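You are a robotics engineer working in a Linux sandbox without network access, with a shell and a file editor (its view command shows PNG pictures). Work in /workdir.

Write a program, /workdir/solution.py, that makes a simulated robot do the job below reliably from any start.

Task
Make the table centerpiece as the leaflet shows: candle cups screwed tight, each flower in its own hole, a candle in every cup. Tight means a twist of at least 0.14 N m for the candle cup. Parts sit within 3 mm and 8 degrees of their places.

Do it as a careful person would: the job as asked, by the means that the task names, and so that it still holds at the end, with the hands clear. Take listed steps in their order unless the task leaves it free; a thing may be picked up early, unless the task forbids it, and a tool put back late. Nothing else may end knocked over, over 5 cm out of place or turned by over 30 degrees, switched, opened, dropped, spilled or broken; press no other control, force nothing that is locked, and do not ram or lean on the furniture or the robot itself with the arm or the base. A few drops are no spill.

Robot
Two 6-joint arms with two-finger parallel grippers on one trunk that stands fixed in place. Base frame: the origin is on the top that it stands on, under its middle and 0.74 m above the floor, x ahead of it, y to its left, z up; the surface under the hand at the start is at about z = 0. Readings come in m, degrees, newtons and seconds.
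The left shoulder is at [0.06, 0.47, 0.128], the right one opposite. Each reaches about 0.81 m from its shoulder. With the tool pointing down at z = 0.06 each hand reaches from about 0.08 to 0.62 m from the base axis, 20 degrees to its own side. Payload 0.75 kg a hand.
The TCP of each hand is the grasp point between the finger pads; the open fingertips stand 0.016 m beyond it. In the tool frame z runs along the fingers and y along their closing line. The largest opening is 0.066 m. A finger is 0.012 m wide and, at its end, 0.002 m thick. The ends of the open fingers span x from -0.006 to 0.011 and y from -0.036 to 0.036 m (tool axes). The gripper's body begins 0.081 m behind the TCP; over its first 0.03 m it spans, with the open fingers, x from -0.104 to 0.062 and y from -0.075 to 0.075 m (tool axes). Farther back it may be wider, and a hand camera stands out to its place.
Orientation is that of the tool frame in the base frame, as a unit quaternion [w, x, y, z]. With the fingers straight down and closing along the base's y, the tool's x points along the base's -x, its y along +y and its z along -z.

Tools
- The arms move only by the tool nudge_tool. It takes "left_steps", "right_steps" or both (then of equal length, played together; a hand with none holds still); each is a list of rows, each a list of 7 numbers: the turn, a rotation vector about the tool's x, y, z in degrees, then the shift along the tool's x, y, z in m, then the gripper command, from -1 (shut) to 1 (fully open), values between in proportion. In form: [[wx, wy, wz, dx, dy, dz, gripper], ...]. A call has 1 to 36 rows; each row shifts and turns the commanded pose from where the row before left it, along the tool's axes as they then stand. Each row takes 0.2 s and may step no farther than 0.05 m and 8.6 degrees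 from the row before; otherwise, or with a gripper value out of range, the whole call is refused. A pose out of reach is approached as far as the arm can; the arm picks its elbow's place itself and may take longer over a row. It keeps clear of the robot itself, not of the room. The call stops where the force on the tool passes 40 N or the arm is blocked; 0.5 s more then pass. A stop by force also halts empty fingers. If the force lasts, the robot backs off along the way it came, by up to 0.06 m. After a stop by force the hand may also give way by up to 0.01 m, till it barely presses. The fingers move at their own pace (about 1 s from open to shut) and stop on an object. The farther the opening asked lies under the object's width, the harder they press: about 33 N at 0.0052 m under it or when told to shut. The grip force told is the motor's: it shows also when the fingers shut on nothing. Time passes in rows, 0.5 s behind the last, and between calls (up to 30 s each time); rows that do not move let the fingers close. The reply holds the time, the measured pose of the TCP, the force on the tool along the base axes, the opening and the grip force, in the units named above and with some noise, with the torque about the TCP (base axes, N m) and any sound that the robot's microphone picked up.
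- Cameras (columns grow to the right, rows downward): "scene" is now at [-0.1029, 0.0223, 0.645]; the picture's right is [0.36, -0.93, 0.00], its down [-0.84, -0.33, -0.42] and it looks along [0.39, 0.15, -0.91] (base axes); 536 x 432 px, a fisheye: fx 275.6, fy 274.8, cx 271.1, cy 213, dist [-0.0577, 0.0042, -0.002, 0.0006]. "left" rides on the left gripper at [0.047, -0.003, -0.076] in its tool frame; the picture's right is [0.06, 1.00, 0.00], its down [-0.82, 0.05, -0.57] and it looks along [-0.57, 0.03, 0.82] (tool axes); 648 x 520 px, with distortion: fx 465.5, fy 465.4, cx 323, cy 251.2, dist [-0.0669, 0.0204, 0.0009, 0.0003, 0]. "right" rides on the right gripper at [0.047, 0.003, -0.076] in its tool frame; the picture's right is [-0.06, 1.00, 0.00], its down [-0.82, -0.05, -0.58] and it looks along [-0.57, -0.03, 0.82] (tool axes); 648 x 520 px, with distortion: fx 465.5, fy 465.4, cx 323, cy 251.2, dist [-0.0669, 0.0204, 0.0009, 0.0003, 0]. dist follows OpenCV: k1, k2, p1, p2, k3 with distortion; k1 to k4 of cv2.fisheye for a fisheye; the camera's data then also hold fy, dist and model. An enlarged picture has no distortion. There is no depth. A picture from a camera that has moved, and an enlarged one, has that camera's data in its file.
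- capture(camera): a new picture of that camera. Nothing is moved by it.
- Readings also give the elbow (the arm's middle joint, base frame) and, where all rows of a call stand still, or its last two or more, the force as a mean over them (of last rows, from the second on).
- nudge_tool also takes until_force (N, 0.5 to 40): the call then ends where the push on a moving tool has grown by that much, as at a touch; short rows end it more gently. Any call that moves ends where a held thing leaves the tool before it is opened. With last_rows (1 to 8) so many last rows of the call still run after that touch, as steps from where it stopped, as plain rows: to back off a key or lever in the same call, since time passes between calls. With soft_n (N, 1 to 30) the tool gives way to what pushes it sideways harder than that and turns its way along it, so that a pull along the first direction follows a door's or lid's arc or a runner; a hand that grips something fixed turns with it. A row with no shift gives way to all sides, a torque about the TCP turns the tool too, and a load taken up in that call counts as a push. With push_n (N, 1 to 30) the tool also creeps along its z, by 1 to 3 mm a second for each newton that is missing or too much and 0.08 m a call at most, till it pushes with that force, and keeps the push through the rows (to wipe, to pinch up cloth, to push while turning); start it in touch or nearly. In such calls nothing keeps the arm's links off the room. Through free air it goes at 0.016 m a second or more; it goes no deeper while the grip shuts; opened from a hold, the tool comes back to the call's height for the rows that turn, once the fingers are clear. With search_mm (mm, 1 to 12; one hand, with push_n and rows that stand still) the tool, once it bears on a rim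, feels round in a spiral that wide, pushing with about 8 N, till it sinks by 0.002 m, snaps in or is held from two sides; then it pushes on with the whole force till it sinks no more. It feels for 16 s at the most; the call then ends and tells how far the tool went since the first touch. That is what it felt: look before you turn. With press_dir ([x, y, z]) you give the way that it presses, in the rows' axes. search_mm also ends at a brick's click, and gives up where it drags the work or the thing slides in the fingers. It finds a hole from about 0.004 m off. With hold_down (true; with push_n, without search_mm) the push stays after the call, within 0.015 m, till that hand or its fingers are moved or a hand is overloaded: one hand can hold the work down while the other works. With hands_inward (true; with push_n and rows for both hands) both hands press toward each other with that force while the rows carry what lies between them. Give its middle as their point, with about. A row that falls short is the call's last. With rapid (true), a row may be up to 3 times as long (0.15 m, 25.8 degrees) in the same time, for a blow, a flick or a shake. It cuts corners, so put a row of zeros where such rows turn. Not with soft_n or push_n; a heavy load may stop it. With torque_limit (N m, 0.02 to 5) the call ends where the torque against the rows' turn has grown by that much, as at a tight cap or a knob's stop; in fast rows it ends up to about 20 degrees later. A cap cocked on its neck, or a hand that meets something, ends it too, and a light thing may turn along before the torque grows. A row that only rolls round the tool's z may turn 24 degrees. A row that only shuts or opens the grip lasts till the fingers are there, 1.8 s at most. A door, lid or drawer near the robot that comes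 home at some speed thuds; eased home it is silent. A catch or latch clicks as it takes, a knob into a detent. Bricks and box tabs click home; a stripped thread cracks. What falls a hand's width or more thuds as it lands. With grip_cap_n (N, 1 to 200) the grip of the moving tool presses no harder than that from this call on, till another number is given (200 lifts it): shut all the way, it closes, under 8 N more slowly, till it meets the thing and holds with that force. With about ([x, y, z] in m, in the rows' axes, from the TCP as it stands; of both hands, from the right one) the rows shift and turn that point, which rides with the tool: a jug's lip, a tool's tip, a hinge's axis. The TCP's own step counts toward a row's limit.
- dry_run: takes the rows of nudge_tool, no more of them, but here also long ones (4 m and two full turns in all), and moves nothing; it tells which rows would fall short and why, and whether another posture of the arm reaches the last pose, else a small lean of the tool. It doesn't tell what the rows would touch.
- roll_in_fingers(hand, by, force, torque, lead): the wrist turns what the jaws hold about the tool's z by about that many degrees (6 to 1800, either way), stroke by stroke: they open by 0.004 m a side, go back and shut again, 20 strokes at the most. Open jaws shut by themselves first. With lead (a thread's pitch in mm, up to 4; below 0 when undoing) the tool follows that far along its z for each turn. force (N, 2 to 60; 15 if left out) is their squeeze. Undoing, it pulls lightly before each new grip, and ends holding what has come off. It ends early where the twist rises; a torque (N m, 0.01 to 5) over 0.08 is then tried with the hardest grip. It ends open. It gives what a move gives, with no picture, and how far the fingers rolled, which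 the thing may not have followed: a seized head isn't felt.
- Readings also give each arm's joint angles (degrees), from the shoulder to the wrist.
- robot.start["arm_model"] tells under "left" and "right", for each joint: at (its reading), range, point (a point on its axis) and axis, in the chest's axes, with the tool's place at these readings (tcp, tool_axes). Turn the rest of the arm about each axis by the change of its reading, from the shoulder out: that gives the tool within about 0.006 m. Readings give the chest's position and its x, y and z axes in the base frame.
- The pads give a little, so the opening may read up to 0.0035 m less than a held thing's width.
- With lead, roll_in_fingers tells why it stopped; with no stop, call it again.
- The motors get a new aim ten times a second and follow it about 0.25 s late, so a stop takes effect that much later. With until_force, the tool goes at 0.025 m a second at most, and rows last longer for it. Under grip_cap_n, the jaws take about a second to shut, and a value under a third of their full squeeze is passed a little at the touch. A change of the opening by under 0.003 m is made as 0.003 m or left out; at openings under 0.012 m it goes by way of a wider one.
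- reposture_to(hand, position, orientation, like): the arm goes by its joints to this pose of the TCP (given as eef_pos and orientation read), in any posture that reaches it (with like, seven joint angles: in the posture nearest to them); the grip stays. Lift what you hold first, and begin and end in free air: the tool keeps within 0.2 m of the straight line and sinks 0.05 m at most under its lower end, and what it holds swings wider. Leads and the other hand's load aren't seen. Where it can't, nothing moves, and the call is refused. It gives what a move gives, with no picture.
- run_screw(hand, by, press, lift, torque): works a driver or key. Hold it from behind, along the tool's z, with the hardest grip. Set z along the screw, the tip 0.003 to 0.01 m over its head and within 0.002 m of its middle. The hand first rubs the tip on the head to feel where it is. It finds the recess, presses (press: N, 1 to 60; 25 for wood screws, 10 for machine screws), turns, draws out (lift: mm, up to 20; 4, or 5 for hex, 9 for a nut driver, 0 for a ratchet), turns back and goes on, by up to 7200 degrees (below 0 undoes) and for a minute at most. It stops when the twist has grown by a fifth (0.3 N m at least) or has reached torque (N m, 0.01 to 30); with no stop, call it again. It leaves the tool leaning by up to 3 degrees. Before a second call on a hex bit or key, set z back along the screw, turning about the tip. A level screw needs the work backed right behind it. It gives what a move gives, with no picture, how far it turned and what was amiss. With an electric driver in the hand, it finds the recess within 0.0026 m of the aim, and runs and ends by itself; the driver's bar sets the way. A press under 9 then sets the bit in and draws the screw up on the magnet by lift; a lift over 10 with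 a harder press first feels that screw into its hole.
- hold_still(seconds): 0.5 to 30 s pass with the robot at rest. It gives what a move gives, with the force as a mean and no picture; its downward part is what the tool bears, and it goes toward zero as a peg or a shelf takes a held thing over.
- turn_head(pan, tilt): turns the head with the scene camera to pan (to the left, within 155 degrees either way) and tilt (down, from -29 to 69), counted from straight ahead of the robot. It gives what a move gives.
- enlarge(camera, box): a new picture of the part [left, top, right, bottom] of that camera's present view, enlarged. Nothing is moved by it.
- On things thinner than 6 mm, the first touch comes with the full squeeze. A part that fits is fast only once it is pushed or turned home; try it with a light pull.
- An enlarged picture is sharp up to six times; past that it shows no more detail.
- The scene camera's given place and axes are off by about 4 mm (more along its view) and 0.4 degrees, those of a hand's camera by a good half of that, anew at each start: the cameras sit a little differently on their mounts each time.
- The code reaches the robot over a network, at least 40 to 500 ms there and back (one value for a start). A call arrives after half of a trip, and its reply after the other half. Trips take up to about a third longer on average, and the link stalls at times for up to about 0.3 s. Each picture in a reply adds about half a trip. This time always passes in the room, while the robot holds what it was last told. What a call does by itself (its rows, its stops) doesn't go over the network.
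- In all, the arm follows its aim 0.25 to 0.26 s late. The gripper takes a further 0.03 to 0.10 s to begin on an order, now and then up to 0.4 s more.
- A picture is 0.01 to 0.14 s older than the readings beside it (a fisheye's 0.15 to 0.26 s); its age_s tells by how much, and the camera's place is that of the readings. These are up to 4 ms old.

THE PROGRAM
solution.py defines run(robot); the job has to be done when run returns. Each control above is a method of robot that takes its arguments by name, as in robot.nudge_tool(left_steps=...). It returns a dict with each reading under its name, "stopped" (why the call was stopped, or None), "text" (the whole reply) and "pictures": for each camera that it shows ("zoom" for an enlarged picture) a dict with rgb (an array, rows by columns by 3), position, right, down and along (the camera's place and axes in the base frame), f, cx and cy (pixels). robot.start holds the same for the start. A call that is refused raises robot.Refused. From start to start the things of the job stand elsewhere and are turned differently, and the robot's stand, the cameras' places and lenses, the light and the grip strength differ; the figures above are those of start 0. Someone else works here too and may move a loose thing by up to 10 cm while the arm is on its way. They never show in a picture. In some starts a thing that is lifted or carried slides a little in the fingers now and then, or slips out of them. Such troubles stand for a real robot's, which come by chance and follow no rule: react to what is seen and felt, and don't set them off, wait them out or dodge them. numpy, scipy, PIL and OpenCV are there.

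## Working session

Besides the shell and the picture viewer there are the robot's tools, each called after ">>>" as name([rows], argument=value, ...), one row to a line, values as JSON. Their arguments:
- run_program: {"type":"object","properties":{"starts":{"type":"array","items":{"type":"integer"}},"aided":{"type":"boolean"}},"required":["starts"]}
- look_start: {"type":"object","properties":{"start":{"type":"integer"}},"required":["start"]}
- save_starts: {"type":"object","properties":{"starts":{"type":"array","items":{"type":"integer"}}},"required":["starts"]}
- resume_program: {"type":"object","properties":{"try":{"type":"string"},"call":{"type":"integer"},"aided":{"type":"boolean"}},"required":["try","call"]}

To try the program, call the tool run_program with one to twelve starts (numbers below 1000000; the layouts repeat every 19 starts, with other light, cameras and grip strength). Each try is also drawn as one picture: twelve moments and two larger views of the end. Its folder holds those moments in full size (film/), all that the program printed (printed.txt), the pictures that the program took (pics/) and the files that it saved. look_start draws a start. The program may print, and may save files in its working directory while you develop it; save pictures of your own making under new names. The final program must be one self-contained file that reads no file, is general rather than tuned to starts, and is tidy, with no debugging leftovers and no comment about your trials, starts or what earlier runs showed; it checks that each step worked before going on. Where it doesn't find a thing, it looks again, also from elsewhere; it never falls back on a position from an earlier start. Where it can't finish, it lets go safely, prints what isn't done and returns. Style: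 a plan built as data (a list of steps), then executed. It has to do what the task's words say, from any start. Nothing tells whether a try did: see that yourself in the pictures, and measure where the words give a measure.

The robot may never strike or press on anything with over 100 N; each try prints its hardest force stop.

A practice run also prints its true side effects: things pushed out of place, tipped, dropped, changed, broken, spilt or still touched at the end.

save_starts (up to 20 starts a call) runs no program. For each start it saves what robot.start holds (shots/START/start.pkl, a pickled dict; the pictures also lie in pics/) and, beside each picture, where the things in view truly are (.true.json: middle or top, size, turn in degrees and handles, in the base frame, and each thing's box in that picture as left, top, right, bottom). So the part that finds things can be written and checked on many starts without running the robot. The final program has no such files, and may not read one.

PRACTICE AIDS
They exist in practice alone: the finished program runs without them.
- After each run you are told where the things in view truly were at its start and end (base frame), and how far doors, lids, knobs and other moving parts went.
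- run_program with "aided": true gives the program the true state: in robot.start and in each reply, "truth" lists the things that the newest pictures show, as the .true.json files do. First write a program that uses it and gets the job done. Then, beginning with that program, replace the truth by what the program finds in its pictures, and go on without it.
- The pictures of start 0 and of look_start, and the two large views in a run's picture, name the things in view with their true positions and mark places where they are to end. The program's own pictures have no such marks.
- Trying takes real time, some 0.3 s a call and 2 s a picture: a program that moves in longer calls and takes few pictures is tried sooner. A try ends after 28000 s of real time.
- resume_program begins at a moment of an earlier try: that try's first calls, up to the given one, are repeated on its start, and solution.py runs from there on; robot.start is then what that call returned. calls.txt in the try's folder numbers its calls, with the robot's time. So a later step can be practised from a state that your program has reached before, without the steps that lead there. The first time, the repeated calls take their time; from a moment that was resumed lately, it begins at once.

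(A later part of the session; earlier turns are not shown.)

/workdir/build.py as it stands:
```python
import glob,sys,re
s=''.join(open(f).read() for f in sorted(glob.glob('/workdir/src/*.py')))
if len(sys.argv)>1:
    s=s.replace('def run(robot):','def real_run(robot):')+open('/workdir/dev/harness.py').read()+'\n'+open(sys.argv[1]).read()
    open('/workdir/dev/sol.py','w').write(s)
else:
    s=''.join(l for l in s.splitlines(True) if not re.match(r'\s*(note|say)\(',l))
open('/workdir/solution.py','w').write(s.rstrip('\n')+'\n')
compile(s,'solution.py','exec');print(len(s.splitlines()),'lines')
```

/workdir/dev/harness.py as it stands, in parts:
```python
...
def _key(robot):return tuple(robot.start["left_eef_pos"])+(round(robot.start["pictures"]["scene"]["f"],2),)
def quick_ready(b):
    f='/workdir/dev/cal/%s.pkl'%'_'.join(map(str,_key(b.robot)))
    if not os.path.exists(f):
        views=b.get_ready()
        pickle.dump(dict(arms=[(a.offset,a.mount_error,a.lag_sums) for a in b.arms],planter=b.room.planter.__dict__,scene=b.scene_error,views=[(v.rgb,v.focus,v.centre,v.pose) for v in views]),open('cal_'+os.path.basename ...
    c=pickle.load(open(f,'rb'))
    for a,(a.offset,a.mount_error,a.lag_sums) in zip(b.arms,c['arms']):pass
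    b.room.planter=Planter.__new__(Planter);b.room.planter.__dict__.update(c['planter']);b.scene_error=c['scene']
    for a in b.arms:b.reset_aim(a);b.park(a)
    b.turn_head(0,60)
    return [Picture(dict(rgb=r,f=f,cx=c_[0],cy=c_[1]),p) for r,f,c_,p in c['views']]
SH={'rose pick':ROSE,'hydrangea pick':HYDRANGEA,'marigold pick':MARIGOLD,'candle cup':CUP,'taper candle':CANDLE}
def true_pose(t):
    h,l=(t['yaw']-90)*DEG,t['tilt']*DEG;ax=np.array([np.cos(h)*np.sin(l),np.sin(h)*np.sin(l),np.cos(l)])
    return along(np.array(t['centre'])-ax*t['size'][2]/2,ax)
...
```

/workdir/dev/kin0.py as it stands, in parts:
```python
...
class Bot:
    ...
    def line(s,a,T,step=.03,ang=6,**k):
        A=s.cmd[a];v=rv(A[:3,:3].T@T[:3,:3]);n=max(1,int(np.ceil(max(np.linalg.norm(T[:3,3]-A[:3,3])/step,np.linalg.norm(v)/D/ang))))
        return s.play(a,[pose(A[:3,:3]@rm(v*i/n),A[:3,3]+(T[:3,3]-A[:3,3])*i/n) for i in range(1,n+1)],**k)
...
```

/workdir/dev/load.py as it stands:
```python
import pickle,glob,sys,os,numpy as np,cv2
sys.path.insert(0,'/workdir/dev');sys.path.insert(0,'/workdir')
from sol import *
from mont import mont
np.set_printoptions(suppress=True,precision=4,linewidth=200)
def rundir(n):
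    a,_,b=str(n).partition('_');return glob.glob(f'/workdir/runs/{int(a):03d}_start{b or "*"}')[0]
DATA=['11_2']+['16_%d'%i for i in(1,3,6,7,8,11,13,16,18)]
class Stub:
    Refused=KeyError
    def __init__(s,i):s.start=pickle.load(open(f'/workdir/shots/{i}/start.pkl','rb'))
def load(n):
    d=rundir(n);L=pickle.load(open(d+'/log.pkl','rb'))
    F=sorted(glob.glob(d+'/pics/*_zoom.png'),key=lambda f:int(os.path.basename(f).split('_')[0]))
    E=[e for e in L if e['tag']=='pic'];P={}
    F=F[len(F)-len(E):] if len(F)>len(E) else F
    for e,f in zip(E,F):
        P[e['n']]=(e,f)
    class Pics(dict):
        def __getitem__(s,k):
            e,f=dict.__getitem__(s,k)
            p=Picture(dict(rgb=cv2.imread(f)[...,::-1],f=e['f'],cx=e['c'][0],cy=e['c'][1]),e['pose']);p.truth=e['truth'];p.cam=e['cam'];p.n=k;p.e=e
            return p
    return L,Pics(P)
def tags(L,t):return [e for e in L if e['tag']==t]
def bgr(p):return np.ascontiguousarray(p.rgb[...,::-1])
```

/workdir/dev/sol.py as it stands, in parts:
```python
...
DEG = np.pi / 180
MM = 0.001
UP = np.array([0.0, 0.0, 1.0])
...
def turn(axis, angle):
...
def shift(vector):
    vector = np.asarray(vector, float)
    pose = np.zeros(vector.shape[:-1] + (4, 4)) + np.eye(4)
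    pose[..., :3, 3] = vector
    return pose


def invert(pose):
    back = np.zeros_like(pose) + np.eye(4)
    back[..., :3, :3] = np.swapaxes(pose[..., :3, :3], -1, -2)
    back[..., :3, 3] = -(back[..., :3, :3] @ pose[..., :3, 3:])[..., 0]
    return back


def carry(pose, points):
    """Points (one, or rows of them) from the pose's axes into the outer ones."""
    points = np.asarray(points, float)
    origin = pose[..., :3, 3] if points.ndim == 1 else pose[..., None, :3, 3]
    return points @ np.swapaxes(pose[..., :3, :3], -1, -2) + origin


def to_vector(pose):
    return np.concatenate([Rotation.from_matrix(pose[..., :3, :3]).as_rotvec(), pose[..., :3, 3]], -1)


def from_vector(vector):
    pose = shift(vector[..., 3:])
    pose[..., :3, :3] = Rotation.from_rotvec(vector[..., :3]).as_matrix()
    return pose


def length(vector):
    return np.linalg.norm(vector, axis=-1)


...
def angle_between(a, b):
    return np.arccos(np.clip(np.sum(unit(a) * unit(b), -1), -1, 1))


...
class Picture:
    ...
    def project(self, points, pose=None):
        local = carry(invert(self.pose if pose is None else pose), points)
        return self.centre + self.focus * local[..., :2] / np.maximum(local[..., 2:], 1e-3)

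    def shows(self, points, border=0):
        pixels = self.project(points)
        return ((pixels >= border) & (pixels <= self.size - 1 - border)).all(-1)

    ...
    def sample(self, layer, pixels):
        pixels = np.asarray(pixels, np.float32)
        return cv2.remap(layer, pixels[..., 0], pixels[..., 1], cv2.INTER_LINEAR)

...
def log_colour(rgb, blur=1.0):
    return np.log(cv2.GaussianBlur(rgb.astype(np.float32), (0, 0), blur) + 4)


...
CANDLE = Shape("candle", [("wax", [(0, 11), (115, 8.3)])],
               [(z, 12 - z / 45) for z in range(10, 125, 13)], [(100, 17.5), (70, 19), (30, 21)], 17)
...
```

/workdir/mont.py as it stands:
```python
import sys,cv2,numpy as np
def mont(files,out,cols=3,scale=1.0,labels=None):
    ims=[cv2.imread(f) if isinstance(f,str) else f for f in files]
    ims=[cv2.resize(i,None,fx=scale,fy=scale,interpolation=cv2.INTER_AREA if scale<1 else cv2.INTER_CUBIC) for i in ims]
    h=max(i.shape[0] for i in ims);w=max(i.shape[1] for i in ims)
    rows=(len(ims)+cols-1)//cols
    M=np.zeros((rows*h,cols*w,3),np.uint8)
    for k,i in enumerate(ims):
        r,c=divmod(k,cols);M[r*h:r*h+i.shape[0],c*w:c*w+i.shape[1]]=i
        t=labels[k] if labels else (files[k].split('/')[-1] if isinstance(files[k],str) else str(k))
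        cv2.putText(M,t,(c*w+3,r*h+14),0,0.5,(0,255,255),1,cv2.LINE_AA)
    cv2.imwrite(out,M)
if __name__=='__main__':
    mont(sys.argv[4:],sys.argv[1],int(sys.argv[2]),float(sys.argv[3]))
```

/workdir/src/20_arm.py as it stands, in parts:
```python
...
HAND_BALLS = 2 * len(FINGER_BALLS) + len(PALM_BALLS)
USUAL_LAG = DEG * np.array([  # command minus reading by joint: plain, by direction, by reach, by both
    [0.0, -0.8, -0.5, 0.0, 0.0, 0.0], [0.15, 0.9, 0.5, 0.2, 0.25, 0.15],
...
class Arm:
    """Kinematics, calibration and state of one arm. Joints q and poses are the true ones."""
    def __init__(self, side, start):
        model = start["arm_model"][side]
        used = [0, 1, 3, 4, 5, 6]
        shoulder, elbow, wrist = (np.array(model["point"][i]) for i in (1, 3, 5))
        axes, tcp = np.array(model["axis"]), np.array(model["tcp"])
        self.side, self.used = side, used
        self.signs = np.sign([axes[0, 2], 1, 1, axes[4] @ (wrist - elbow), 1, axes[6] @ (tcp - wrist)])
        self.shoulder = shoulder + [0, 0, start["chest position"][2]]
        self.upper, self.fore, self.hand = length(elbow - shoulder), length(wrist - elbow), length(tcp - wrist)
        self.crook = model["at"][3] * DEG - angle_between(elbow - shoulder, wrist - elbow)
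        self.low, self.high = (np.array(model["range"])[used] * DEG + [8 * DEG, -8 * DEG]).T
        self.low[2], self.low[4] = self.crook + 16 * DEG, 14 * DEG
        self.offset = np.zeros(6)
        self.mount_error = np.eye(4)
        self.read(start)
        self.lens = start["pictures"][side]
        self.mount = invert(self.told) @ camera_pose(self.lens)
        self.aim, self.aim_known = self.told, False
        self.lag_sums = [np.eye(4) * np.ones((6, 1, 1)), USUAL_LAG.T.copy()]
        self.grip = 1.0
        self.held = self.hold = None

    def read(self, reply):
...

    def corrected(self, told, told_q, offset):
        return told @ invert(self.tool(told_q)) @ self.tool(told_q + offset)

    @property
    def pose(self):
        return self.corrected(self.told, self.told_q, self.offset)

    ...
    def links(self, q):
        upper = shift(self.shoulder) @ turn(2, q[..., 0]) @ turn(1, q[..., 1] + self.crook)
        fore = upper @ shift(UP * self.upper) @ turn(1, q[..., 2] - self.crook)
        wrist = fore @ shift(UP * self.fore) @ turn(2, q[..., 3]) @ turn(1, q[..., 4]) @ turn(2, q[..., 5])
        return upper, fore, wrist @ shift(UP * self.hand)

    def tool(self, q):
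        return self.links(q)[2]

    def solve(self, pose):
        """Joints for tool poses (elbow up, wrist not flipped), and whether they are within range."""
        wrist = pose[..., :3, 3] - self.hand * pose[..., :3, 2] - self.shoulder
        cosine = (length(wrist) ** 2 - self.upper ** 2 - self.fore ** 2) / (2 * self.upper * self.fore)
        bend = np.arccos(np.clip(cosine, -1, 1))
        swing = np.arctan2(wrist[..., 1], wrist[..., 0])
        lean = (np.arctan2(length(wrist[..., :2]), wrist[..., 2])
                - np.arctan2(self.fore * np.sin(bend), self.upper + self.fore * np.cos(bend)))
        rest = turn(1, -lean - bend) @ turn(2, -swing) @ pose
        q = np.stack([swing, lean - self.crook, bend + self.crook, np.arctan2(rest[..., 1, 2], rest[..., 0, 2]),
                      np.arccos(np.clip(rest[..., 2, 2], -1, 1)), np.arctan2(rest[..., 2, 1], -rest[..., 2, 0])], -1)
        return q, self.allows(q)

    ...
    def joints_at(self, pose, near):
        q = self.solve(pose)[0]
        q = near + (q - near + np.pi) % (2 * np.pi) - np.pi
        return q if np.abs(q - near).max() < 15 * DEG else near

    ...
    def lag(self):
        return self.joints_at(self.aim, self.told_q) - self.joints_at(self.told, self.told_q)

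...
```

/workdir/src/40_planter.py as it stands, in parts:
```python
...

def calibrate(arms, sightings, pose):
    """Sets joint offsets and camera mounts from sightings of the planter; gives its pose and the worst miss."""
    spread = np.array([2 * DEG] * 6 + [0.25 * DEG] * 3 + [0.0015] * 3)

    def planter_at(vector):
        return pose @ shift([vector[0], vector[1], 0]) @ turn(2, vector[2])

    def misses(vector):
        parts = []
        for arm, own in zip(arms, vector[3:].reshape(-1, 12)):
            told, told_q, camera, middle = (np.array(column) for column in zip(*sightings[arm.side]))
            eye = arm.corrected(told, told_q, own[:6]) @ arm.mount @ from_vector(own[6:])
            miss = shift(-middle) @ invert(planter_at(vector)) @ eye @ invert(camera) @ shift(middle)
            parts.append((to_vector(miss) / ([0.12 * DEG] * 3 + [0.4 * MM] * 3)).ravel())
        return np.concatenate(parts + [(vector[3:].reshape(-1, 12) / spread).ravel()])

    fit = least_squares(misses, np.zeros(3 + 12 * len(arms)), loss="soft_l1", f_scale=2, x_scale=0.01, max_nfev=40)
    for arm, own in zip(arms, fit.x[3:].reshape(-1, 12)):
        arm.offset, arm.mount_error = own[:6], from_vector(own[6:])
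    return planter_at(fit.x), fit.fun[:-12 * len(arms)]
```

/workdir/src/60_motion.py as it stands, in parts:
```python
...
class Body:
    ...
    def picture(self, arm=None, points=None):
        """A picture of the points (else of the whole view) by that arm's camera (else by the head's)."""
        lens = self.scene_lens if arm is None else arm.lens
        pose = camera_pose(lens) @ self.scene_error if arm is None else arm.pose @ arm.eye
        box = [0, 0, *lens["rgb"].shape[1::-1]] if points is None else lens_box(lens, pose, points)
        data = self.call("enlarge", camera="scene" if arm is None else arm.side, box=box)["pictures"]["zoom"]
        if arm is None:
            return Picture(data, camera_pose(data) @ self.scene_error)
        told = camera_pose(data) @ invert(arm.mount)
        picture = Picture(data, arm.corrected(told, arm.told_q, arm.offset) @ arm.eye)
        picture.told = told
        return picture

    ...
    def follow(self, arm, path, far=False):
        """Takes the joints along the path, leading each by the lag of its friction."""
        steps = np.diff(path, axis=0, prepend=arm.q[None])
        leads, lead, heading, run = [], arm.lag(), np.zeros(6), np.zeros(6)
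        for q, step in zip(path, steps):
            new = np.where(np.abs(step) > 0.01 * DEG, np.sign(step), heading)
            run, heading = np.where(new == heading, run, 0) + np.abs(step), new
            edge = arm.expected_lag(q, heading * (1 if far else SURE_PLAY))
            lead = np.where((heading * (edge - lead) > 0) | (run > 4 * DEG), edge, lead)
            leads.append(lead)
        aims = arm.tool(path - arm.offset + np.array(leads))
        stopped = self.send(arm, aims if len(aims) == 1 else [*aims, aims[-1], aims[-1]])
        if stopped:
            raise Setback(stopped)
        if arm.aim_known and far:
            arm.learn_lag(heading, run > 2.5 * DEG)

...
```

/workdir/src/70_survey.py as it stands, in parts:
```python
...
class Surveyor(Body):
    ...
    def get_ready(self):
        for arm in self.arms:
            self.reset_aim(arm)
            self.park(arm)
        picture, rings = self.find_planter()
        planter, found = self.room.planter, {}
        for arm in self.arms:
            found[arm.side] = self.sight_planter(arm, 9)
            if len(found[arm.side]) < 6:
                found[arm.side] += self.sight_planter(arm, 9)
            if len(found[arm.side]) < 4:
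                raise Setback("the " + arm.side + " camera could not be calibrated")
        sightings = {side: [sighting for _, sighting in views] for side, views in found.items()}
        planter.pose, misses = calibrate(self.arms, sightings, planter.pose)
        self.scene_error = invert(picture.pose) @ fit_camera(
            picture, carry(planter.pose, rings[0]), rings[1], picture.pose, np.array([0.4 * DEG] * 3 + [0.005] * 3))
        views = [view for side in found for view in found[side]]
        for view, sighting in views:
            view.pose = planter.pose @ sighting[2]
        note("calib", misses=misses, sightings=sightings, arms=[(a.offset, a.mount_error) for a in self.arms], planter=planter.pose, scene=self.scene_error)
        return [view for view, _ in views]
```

```bash
cd /workdir && python3 - <<'E'
s=open('src/20_arm.py').read()
def rep(a,b):
    global s
    assert a in s,a
    s=s.replace(a,b)
rep('''        self.offset = np.zeros(6)
        self.mount_error = np.eye(4)
''','''        self.set_errors(np.zeros(len(ARM_DOUBT)))
''')
rep('''    def corrected(self, told, told_q, offset):
        return told @ invert(self.tool(told_q)) @ self.tool(told_q + offset)
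''','''    def set_errors(self, errors):
        self.errors, self.offset = errors, errors[:6]
        self.mount_error, self.base = from_vector(errors[6:12]), shift(self.shoulder) @ from_vector(errors[12:])
        self.told_to_true = self.base @ shift(-self.shoulder)

    def corrected(self, told, told_q):
        return self.told_to_true @ told @ invert(self.tool(told_q)) @ self.tool(told_q + self.offset)
''')
rep("self.corrected(self.told, self.told_q, self.offset)","self.corrected(self.told, self.told_q)")
rep("upper = shift(self.shoulder) @ turn(2","upper = self.base @ turn(2")
rep("        wrist = pose[..., :3, 3] - self.hand * pose[..., :3, 2] - self.shoulder\n","        pose = invert(self.base) @ pose\n        wrist = pose[..., :3, 3] - self.hand * pose[..., :3, 2]\n")
rep("        return self.joints_at(self.aim, self.told_q) - self.joints_at(self.told, self.told_q)","        aimed, reached = (self.joints_at(self.told_to_true @ pose, self.told_q) for pose in (self.aim, self.told))\n        return aimed - reached")
rep("USUAL_LAG = ","ARM_DOUBT = np.array(  # how far the joint readings, the camera's mount and the arm's base may be off\n    [1.8 * DEG] * 6 + [0.25 * DEG] * 3 + [1.5 * MM] * 3 + [0.35 * DEG] * 3 + [2.5 * MM] * 3)\nUSUAL_LAG = ")
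open('src/20_arm.py','w').write(s)
s=open('src/40_planter.py').read()
a=s.index('def calibrate(')
s=s[:a]+'''def calibrate(arms, sightings, pose):
    """Sets the arms' errors from their sightings of the planter; gives its pose and the misses that remain."""
    def planter_at(vector):
        return pose @ shift([vector[0] * MM, vector[1] * MM, 0]) @ turn(2, vector[2] * DEG)

    def misses(vector):
        parts = []
        for arm, errors in zip(arms, vector[3:].reshape(len(arms), -1)):
            arm.set_errors(errors * ARM_DOUBT)
            told, told_q, camera, middle = (np.array(column) for column in zip(*sightings[arm.side]))
            eye = arm.corrected(told, told_q) @ arm.eye
            miss = shift(-middle) @ invert(planter_at(vector)) @ eye @ invert(camera) @ shift(middle)
            parts.append((to_vector(miss) / ([0.05 * DEG] * 3 + [0.2 * MM] * 3)).ravel())
        return np.concatenate(parts + [vector[3:]])

    best = least_squares(misses, np.zeros(3 + len(arms) * len(ARM_DOUBT)), loss="soft_l1", f_scale=2.5, max_nfev=40).x
    return planter_at(best), misses(best)[:3 - len(best)]

'''
open('src/40_planter.py','w').write(s)
s=open('src/60_motion.py').read()
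rep("arm.corrected(told, arm.told_q, arm.offset)","arm.corrected(told, arm.told_q)")
rep("aims = arm.tool(path - arm.offset + np.array(leads))","aims = invert(arm.told_to_true) @ arm.tool(path - arm.offset + np.array(leads))")
open('src/60_motion.py','w').write(s)
s=open('src/70_survey.py').read()
rep("arms=[(a.offset, a.mount_error) for a in self.arms]","errors=[a.errors for a in self.arms]")
open('src/70_survey.py','w').write(s)
s=open('dev/harness.py').read()
rep("(a.offset,a.mount_error,a.lag_sums)","(a.errors,a.lag_sums)")
rep("for a,(a.offset,a.mount_error,a.lag_sums) in zip(b.arms,c['arms']):pass","for a,(e,a.lag_sums) in zip(b.arms,c['arms']):a.set_errors(e)")
open('dev/harness.py','w').write(s)
E
sed -i 's/say(a.offset\/DEG,to_vector(a.mount_error).*/say(a.errors\/ARM_DOUBT)/' dev/exp4.py
python3 build.py dev/exp4.py
cat > dev/recal.py <<'E'
from load import *
import copy
for d in DATA:
    L,P=load(d);c=tags(L,'calib')[0];stub=Stub(d.split('_')[1]);st=stub.start
    if 'errors' in c:continue
    arms=[Arm(s,st) for s in('left','right')];old=copy.deepcopy(arms)
    for a,(o,m) in zip(old,c['arms']):a.set_errors(np.concatenate([o,to_vector(m),np.zeros(6)]))
    pose,m=calibrate(arms,c['sightings'],c['planter']);move=pose@invert(c['planter']);print(d,m.reshape(-1,6).std(0),(pose-c['planter'])[:2,3]*1e3)
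    for e in tags(L,'pic'):
        if e['cam']=='scene':
            if e['n']>c['n']:e['pose']=move@e['pose']
        else:
            i=int(e['cam']=='right');q=e['arms'][i][0];o=old[i] if e['n']>c['n'] else Arm(e['cam'],st);a=arms[i];q2=q-o.offset+a.offset
            e['pose']=a.tool(q2)@a.eye@invert(o.tool(q)@o.eye)@e['pose'];e['arms'][i]=(q2,e['arms'][i][1])
    f='/workdir/dev/cal/%s.pkl'%'_'.join(map(str,sol._key(stub))) if 0 else '/workdir/dev/cal/%s.pkl'%'_'.join(map(str,__import__('sol')._key(stub)))
    C=pickle.load(open(f,'rb'));C['arms']=[(a.errors,x[-1]) for a,x in zip(arms,C['arms'])];mv=pose@invert(C['planter']['pose']);C['planter']['pose']=pose
    cam=[e for e in tags(L,'pic') if e['cam']=='scene'][0]['pose'];C['scene']=invert(cam)@mv@cam@C['scene'];C['views']=[(r,f_,c_,mv@p) for r,f_,c_,p in C['views']]
    pickle.dump(C,open(f,'wb'))
    c['errors']=[a.errors for a in arms];c['planter']=pose;pickle.dump(L,open(rundir(d)+'/log.pkl','wb'))
E
cd dev && python3 recal.py; cd ..; rm -f runs/01[3-6]*/cal_*
python3 - <<'E'
import sys;sys.path.insert(0,'dev')
from load import *
I=[]
for d in ('16_8','16_1'):
    L,P=load(d);n=tags(L,'calib')[0]['n'];I+=[bgr(P[k]) for k in P if k>n and P[k].cam=='scene'][:6]
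mont(I,'v/a.png',3,0.95)
E
```

```text
946 lines
11_2 [1.1368 0.5428 0.9075 0.8587 0.7605 0.962 ] [0.027  0.5687]
16_1 [0.597  0.7445 0.3372 0.5538 0.7722 0.8337] [-1.3795  0.1127]
16_3 [0.943  0.5964 0.4243 0.9985 1.2823 0.886 ] [-0.1806 -0.1432]
16_6 [0.6014 0.4443 0.7641 1.0542 0.696  1.1533] [-1.7167  0.4136]
16_7 [0.765  0.7316 0.4832 0.7756 0.9531 0.8503] [-3.2429  0.0437]
16_8 [0.5924 0.6156 0.4481 1.0026 0.8943 0.9301] [0.3959 1.0821]
16_11 [0.8127 0.7309 0.6204 0.7692 0.8671 0.9066] [-0.8317  0.5552]
16_13 [1.8555 0.87   0.7332 1.1031 1.2226 1.2276] [-1.6195  0.2527]
16_16 [0.8459 0.509  0.7043 0.7925 0.8504 0.5415] [-0.2411  0.0293]
16_18 [1.025  0.5252 0.457  0.635  0.7555 0.8241] [0.3574 0.3604]Traceback (most recent call last):
  File "<stdin>", line 57, in <module>
  File "<stdin>", line 4, in rep
AssertionError: for a,(a.offset,a.mount_error,a.lag_sums) in zip(b.arms,c['arms']):pass
```

View /workdir/v/a.png

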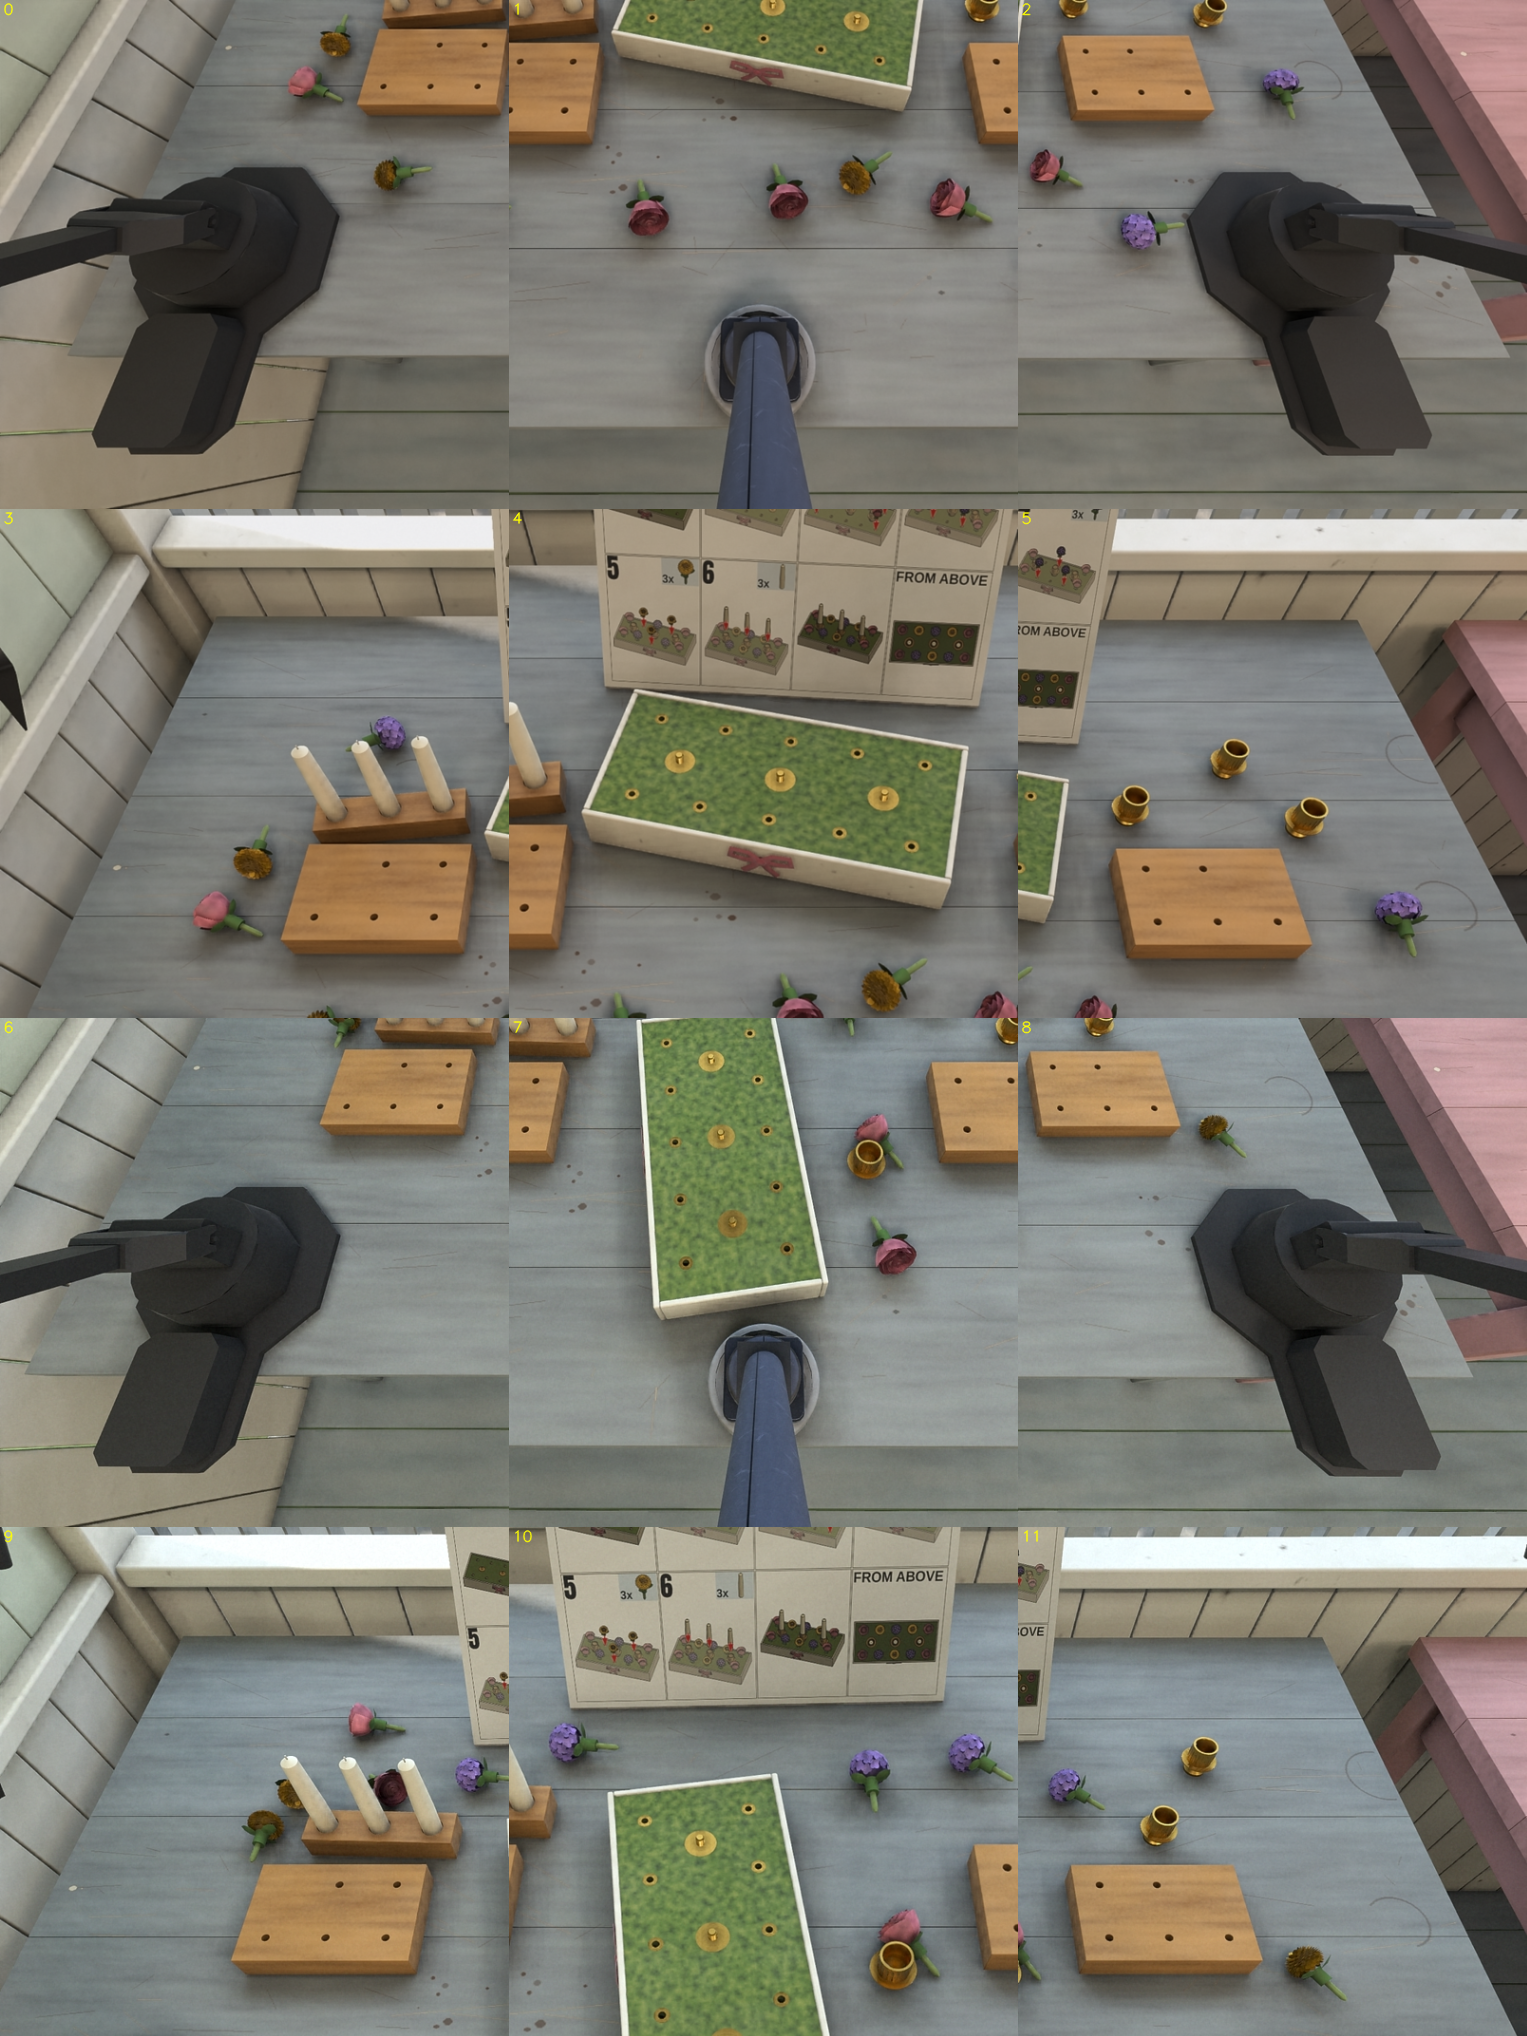

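```bash
cd /workdir
python3 - <<'E'
s=open('dev/harness.py').read()
s=s.replace("for a,(a.offset,a.mount_error,a.lag_sums) in zip(b.arms,c['arms']):pass","for a,(e,a.lag_sums) in zip(b.arms,c['arms']):a.set_errors(e)")
s=s.replace("(a.offset,a.mount_error,a.lag_sums)","(a.errors,a.lag_sums)")
open('dev/harness.py','w').write(s)
E
python3 build.py dev/exp4.py
cat >> dev/load.py <<'E'
def truth_shift(L):
    c=tags(L,'calib')[0];t=[t for t in tags(L,'truth')[0]['things'] if 'planter' in t['name']][0];y=t['yaw']*DEG
    return np.append(c['planter'][:2,3]-np.array(t['centre'][:2])-.002*np.array([-np.sin(y),np.cos(y)]),0)
E
cat > dev/t10.py <<'E'
from load import *
rng=np.random.default_rng(0)
cols=dict(rose=(80,80,255),hydrangea=(255,60,160),marigold=(0,120,220),cup=(0,220,220),candle=(200,200,0),stem=(0,255,0),collar=(0,120,0),table=(90,90,90),rack=(30,60,120),moss=(120,200,120))
S={k:[] for k in cols};W=[]
for d in DATA:
    L,P=load(d);sh=truth_shift(L);n=tags(L,'calib')[0]['n'];pl=tags(L,'calib')[0]['planter']
    pics=[P[k] for k in P];wb={}
    for cam in('scene','left','right'):
        c=np.concatenate([log_colour(p.rgb)[::8,::8].reshape(-1,3) for p in pics if p.cam==cam and p.n<=n]);uv=c[:,[0,2]]-c[:,1:2];ok=(length(uv)<.3)&(c[:,1]>4.2);wb[cam]=np.median(uv[ok],0);W.append(wb[cam])
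    for p in pics:
        if p.n<=n:continue
        c=log_colour(p.rgb);f=np.dstack([c[...,0]-c[...,1]-wb[p.cam][0],c[...,2]-c[...,1]-wb[p.cam][1],c[...,1]])
        def add(k,pts):
            pts=pts[p.shows(pts,2)]
            if len(pts):S[k].append(p.sample(f,p.project(pts)[None])[0])
        for t in p.truth:
            if 'rack' in t['name'] and 'flower' in t['name']:add('rack',np.array(t['centre'])+sh+rng.uniform(-1,1,(30,3))*[.04,.04,0]+[0,0,.016])
            if t['name'] not in SH:continue
            s=SH[t['name']];T=shift(sh)@true_pose(t);mid={'cup':.025,'candle':.07}.get(s.name,.056)
            add(s.name,carry(T,[0,0,mid])+rng.uniform(-1,1,(30,3))*(.003 if s is CANDLE else .008))
            if 'pick' in t['name'] and p.cam!='scene' and angle_between(T[:3,2],p.origin-T[:3,3])>70*DEG:
                add('stem',carry(T,UP*rng.uniform(.006,.02,(10,1))));add('collar',carry(T,UP*rng.uniform(.026,.033,(10,1))))
            a=rng.uniform(0,6.3,10);add('table',(np.array(t['centre'])+.05*np.stack([np.cos(a),np.sin(a),0*a],1))*[1,1,0])
        add('moss',carry(pl,rng.uniform(-1,1,(10,3))*[.15,.03,0]))
print(np.array(W).std(0),np.array(W).mean(0))
im=np.full((800,1500,3),255,np.uint8)
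for k in list(cols)[::-1]:
    X=np.concatenate(S[k]);print(k,len(X),np.percentile(X,[5,50,95],axis=0).T.round(2).tolist())
    for u,v,g in X[rng.permutation(len(X))[:1200]]:
        cv2.circle(im,(int(250+u*300),int(250-v*220)),1,cols[k],-1)
        cv2.circle(im,(int(760+(g-2.5)*230),int(250-v*220)),1,cols[k],-1)
for u in np.arange(-.5,1.6,.5):cv2.line(im,(int(250+u*300),0),(int(250+u*300),800),(200,200,200))
for v in np.arange(-2.5,1.1,.5):cv2.line(im,(0,int(250-v*220)),(1500,int(250-v*220)),(200,200,200))
cv2.imwrite('/workdir/v/a.png',im)
E
cd dev && python3 t10.py
```

```text
946 lines
[0.0321 0.0262] [ 0.0093 -0.0485]
moss 259 [[-0.19, -0.16, 0.17], [-0.62, -0.48, -0.42], [4.71, 4.88, 5.09]]Traceback (most recent call last):
  File "/workdir/dev/t10.py", line 28, in <module>
    X=np.concatenate(S[k]);print(k,len(X),np.percentile(X,[5,50,95],axis=0).T.round(2).tolist())
ValueError: need at least one array to concatenate
```

View /workdir/v/a.png

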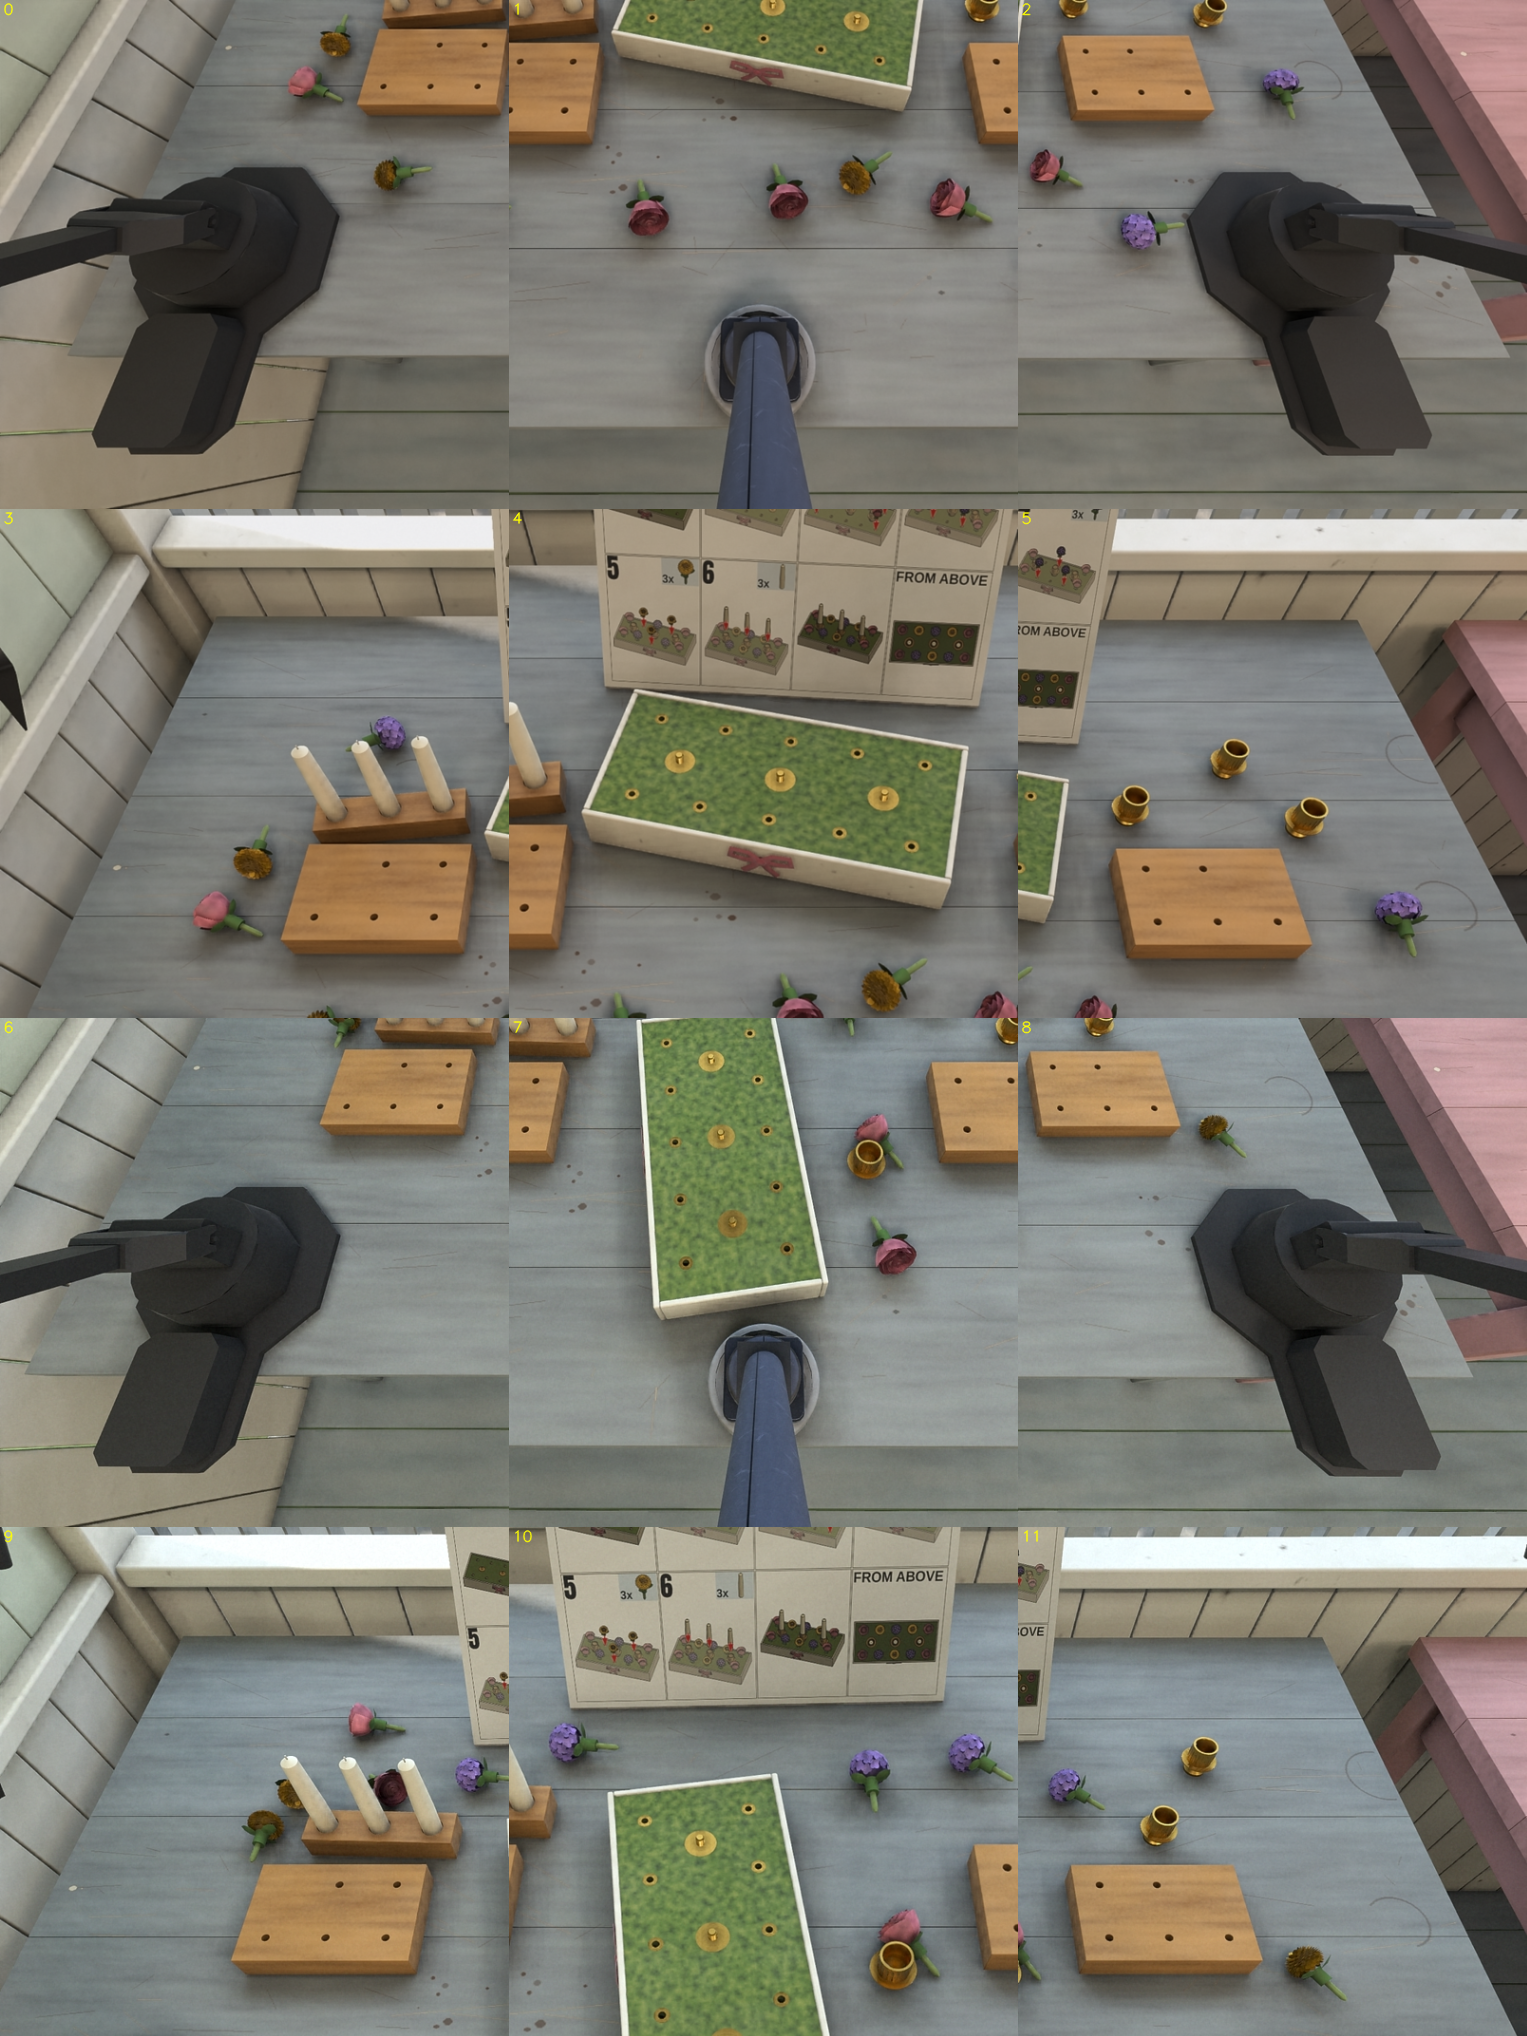

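```bash
cd /workdir/dev && rm -f ../v/a.png && python3 - <<'E'
from load import *
L,P=load('16_8')
print({t['name'] for k in P for t in P[k].truth})
for t in tags(L,'truth')[0]['things']:
    if t['name'] not in SH:print(t)
E
sed -i "s/for k in list(cols)\[::-1\]:/for k in [k for k in list(cols)[::-1] if S[k]]:/; s/if 'rack' in t\['name'\] and 'flower' in t\['name'\]/if 'rack' in t['name'] or 'block' in t['name']/" t10.py; python3 t10.py
```

```text
{'rose pick', 'candle cup', 'moss planter', 'marigold pick', 'taper candle', 'hydrangea pick'}
{'name': 'moss planter', 'centre': [0.403, -0.016, 0.028], 'size': [0.352, 0.168, 0.056], 'yaw': -103.0, 'tilt': 0, 'foot_top_z': [0.0, 0.056]}
[0.0321 0.0262] [ 0.0093 -0.0485]
moss 259 [[-0.19, -0.16, 0.17], [-0.62, -0.48, -0.42], [4.71, 4.88, 5.09]]
table 5313 [[-0.05, -0.01, 0.31], [-0.44, 0.02, 0.07], [4.15, 4.85, 5.11]]
collar 748 [[-0.33, -0.28, -0.11], [-0.55, -0.51, -0.34], [4.28, 4.73, 4.99]]
stem 793 [[-0.17, -0.12, 0.09], [-0.54, -0.41, 0.05], [4.0, 4.89, 5.22]]
candle 3479 [[-0.01, 0.09, 0.12], [-0.23, -0.16, -0.01], [4.98, 5.2, 5.38]]
cup 1733 [[0.16, 0.38, 0.66], [-2.09, -1.06, -0.47], [3.51, 4.19, 4.94]]
marigold 2932 [[0.05, 0.32, 0.39], [-1.44, -0.91, -0.22], [3.8, 4.12, 4.85]]
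hydrangea 2846 [[-0.1, 0.2, 0.26], [-0.32, 0.44, 0.54], [3.79, 4.55, 4.89]]
rose 3485 [[-0.05, 0.54, 0.72], [-0.35, 0.08, 0.2], [3.45, 4.39, 4.8]]
```

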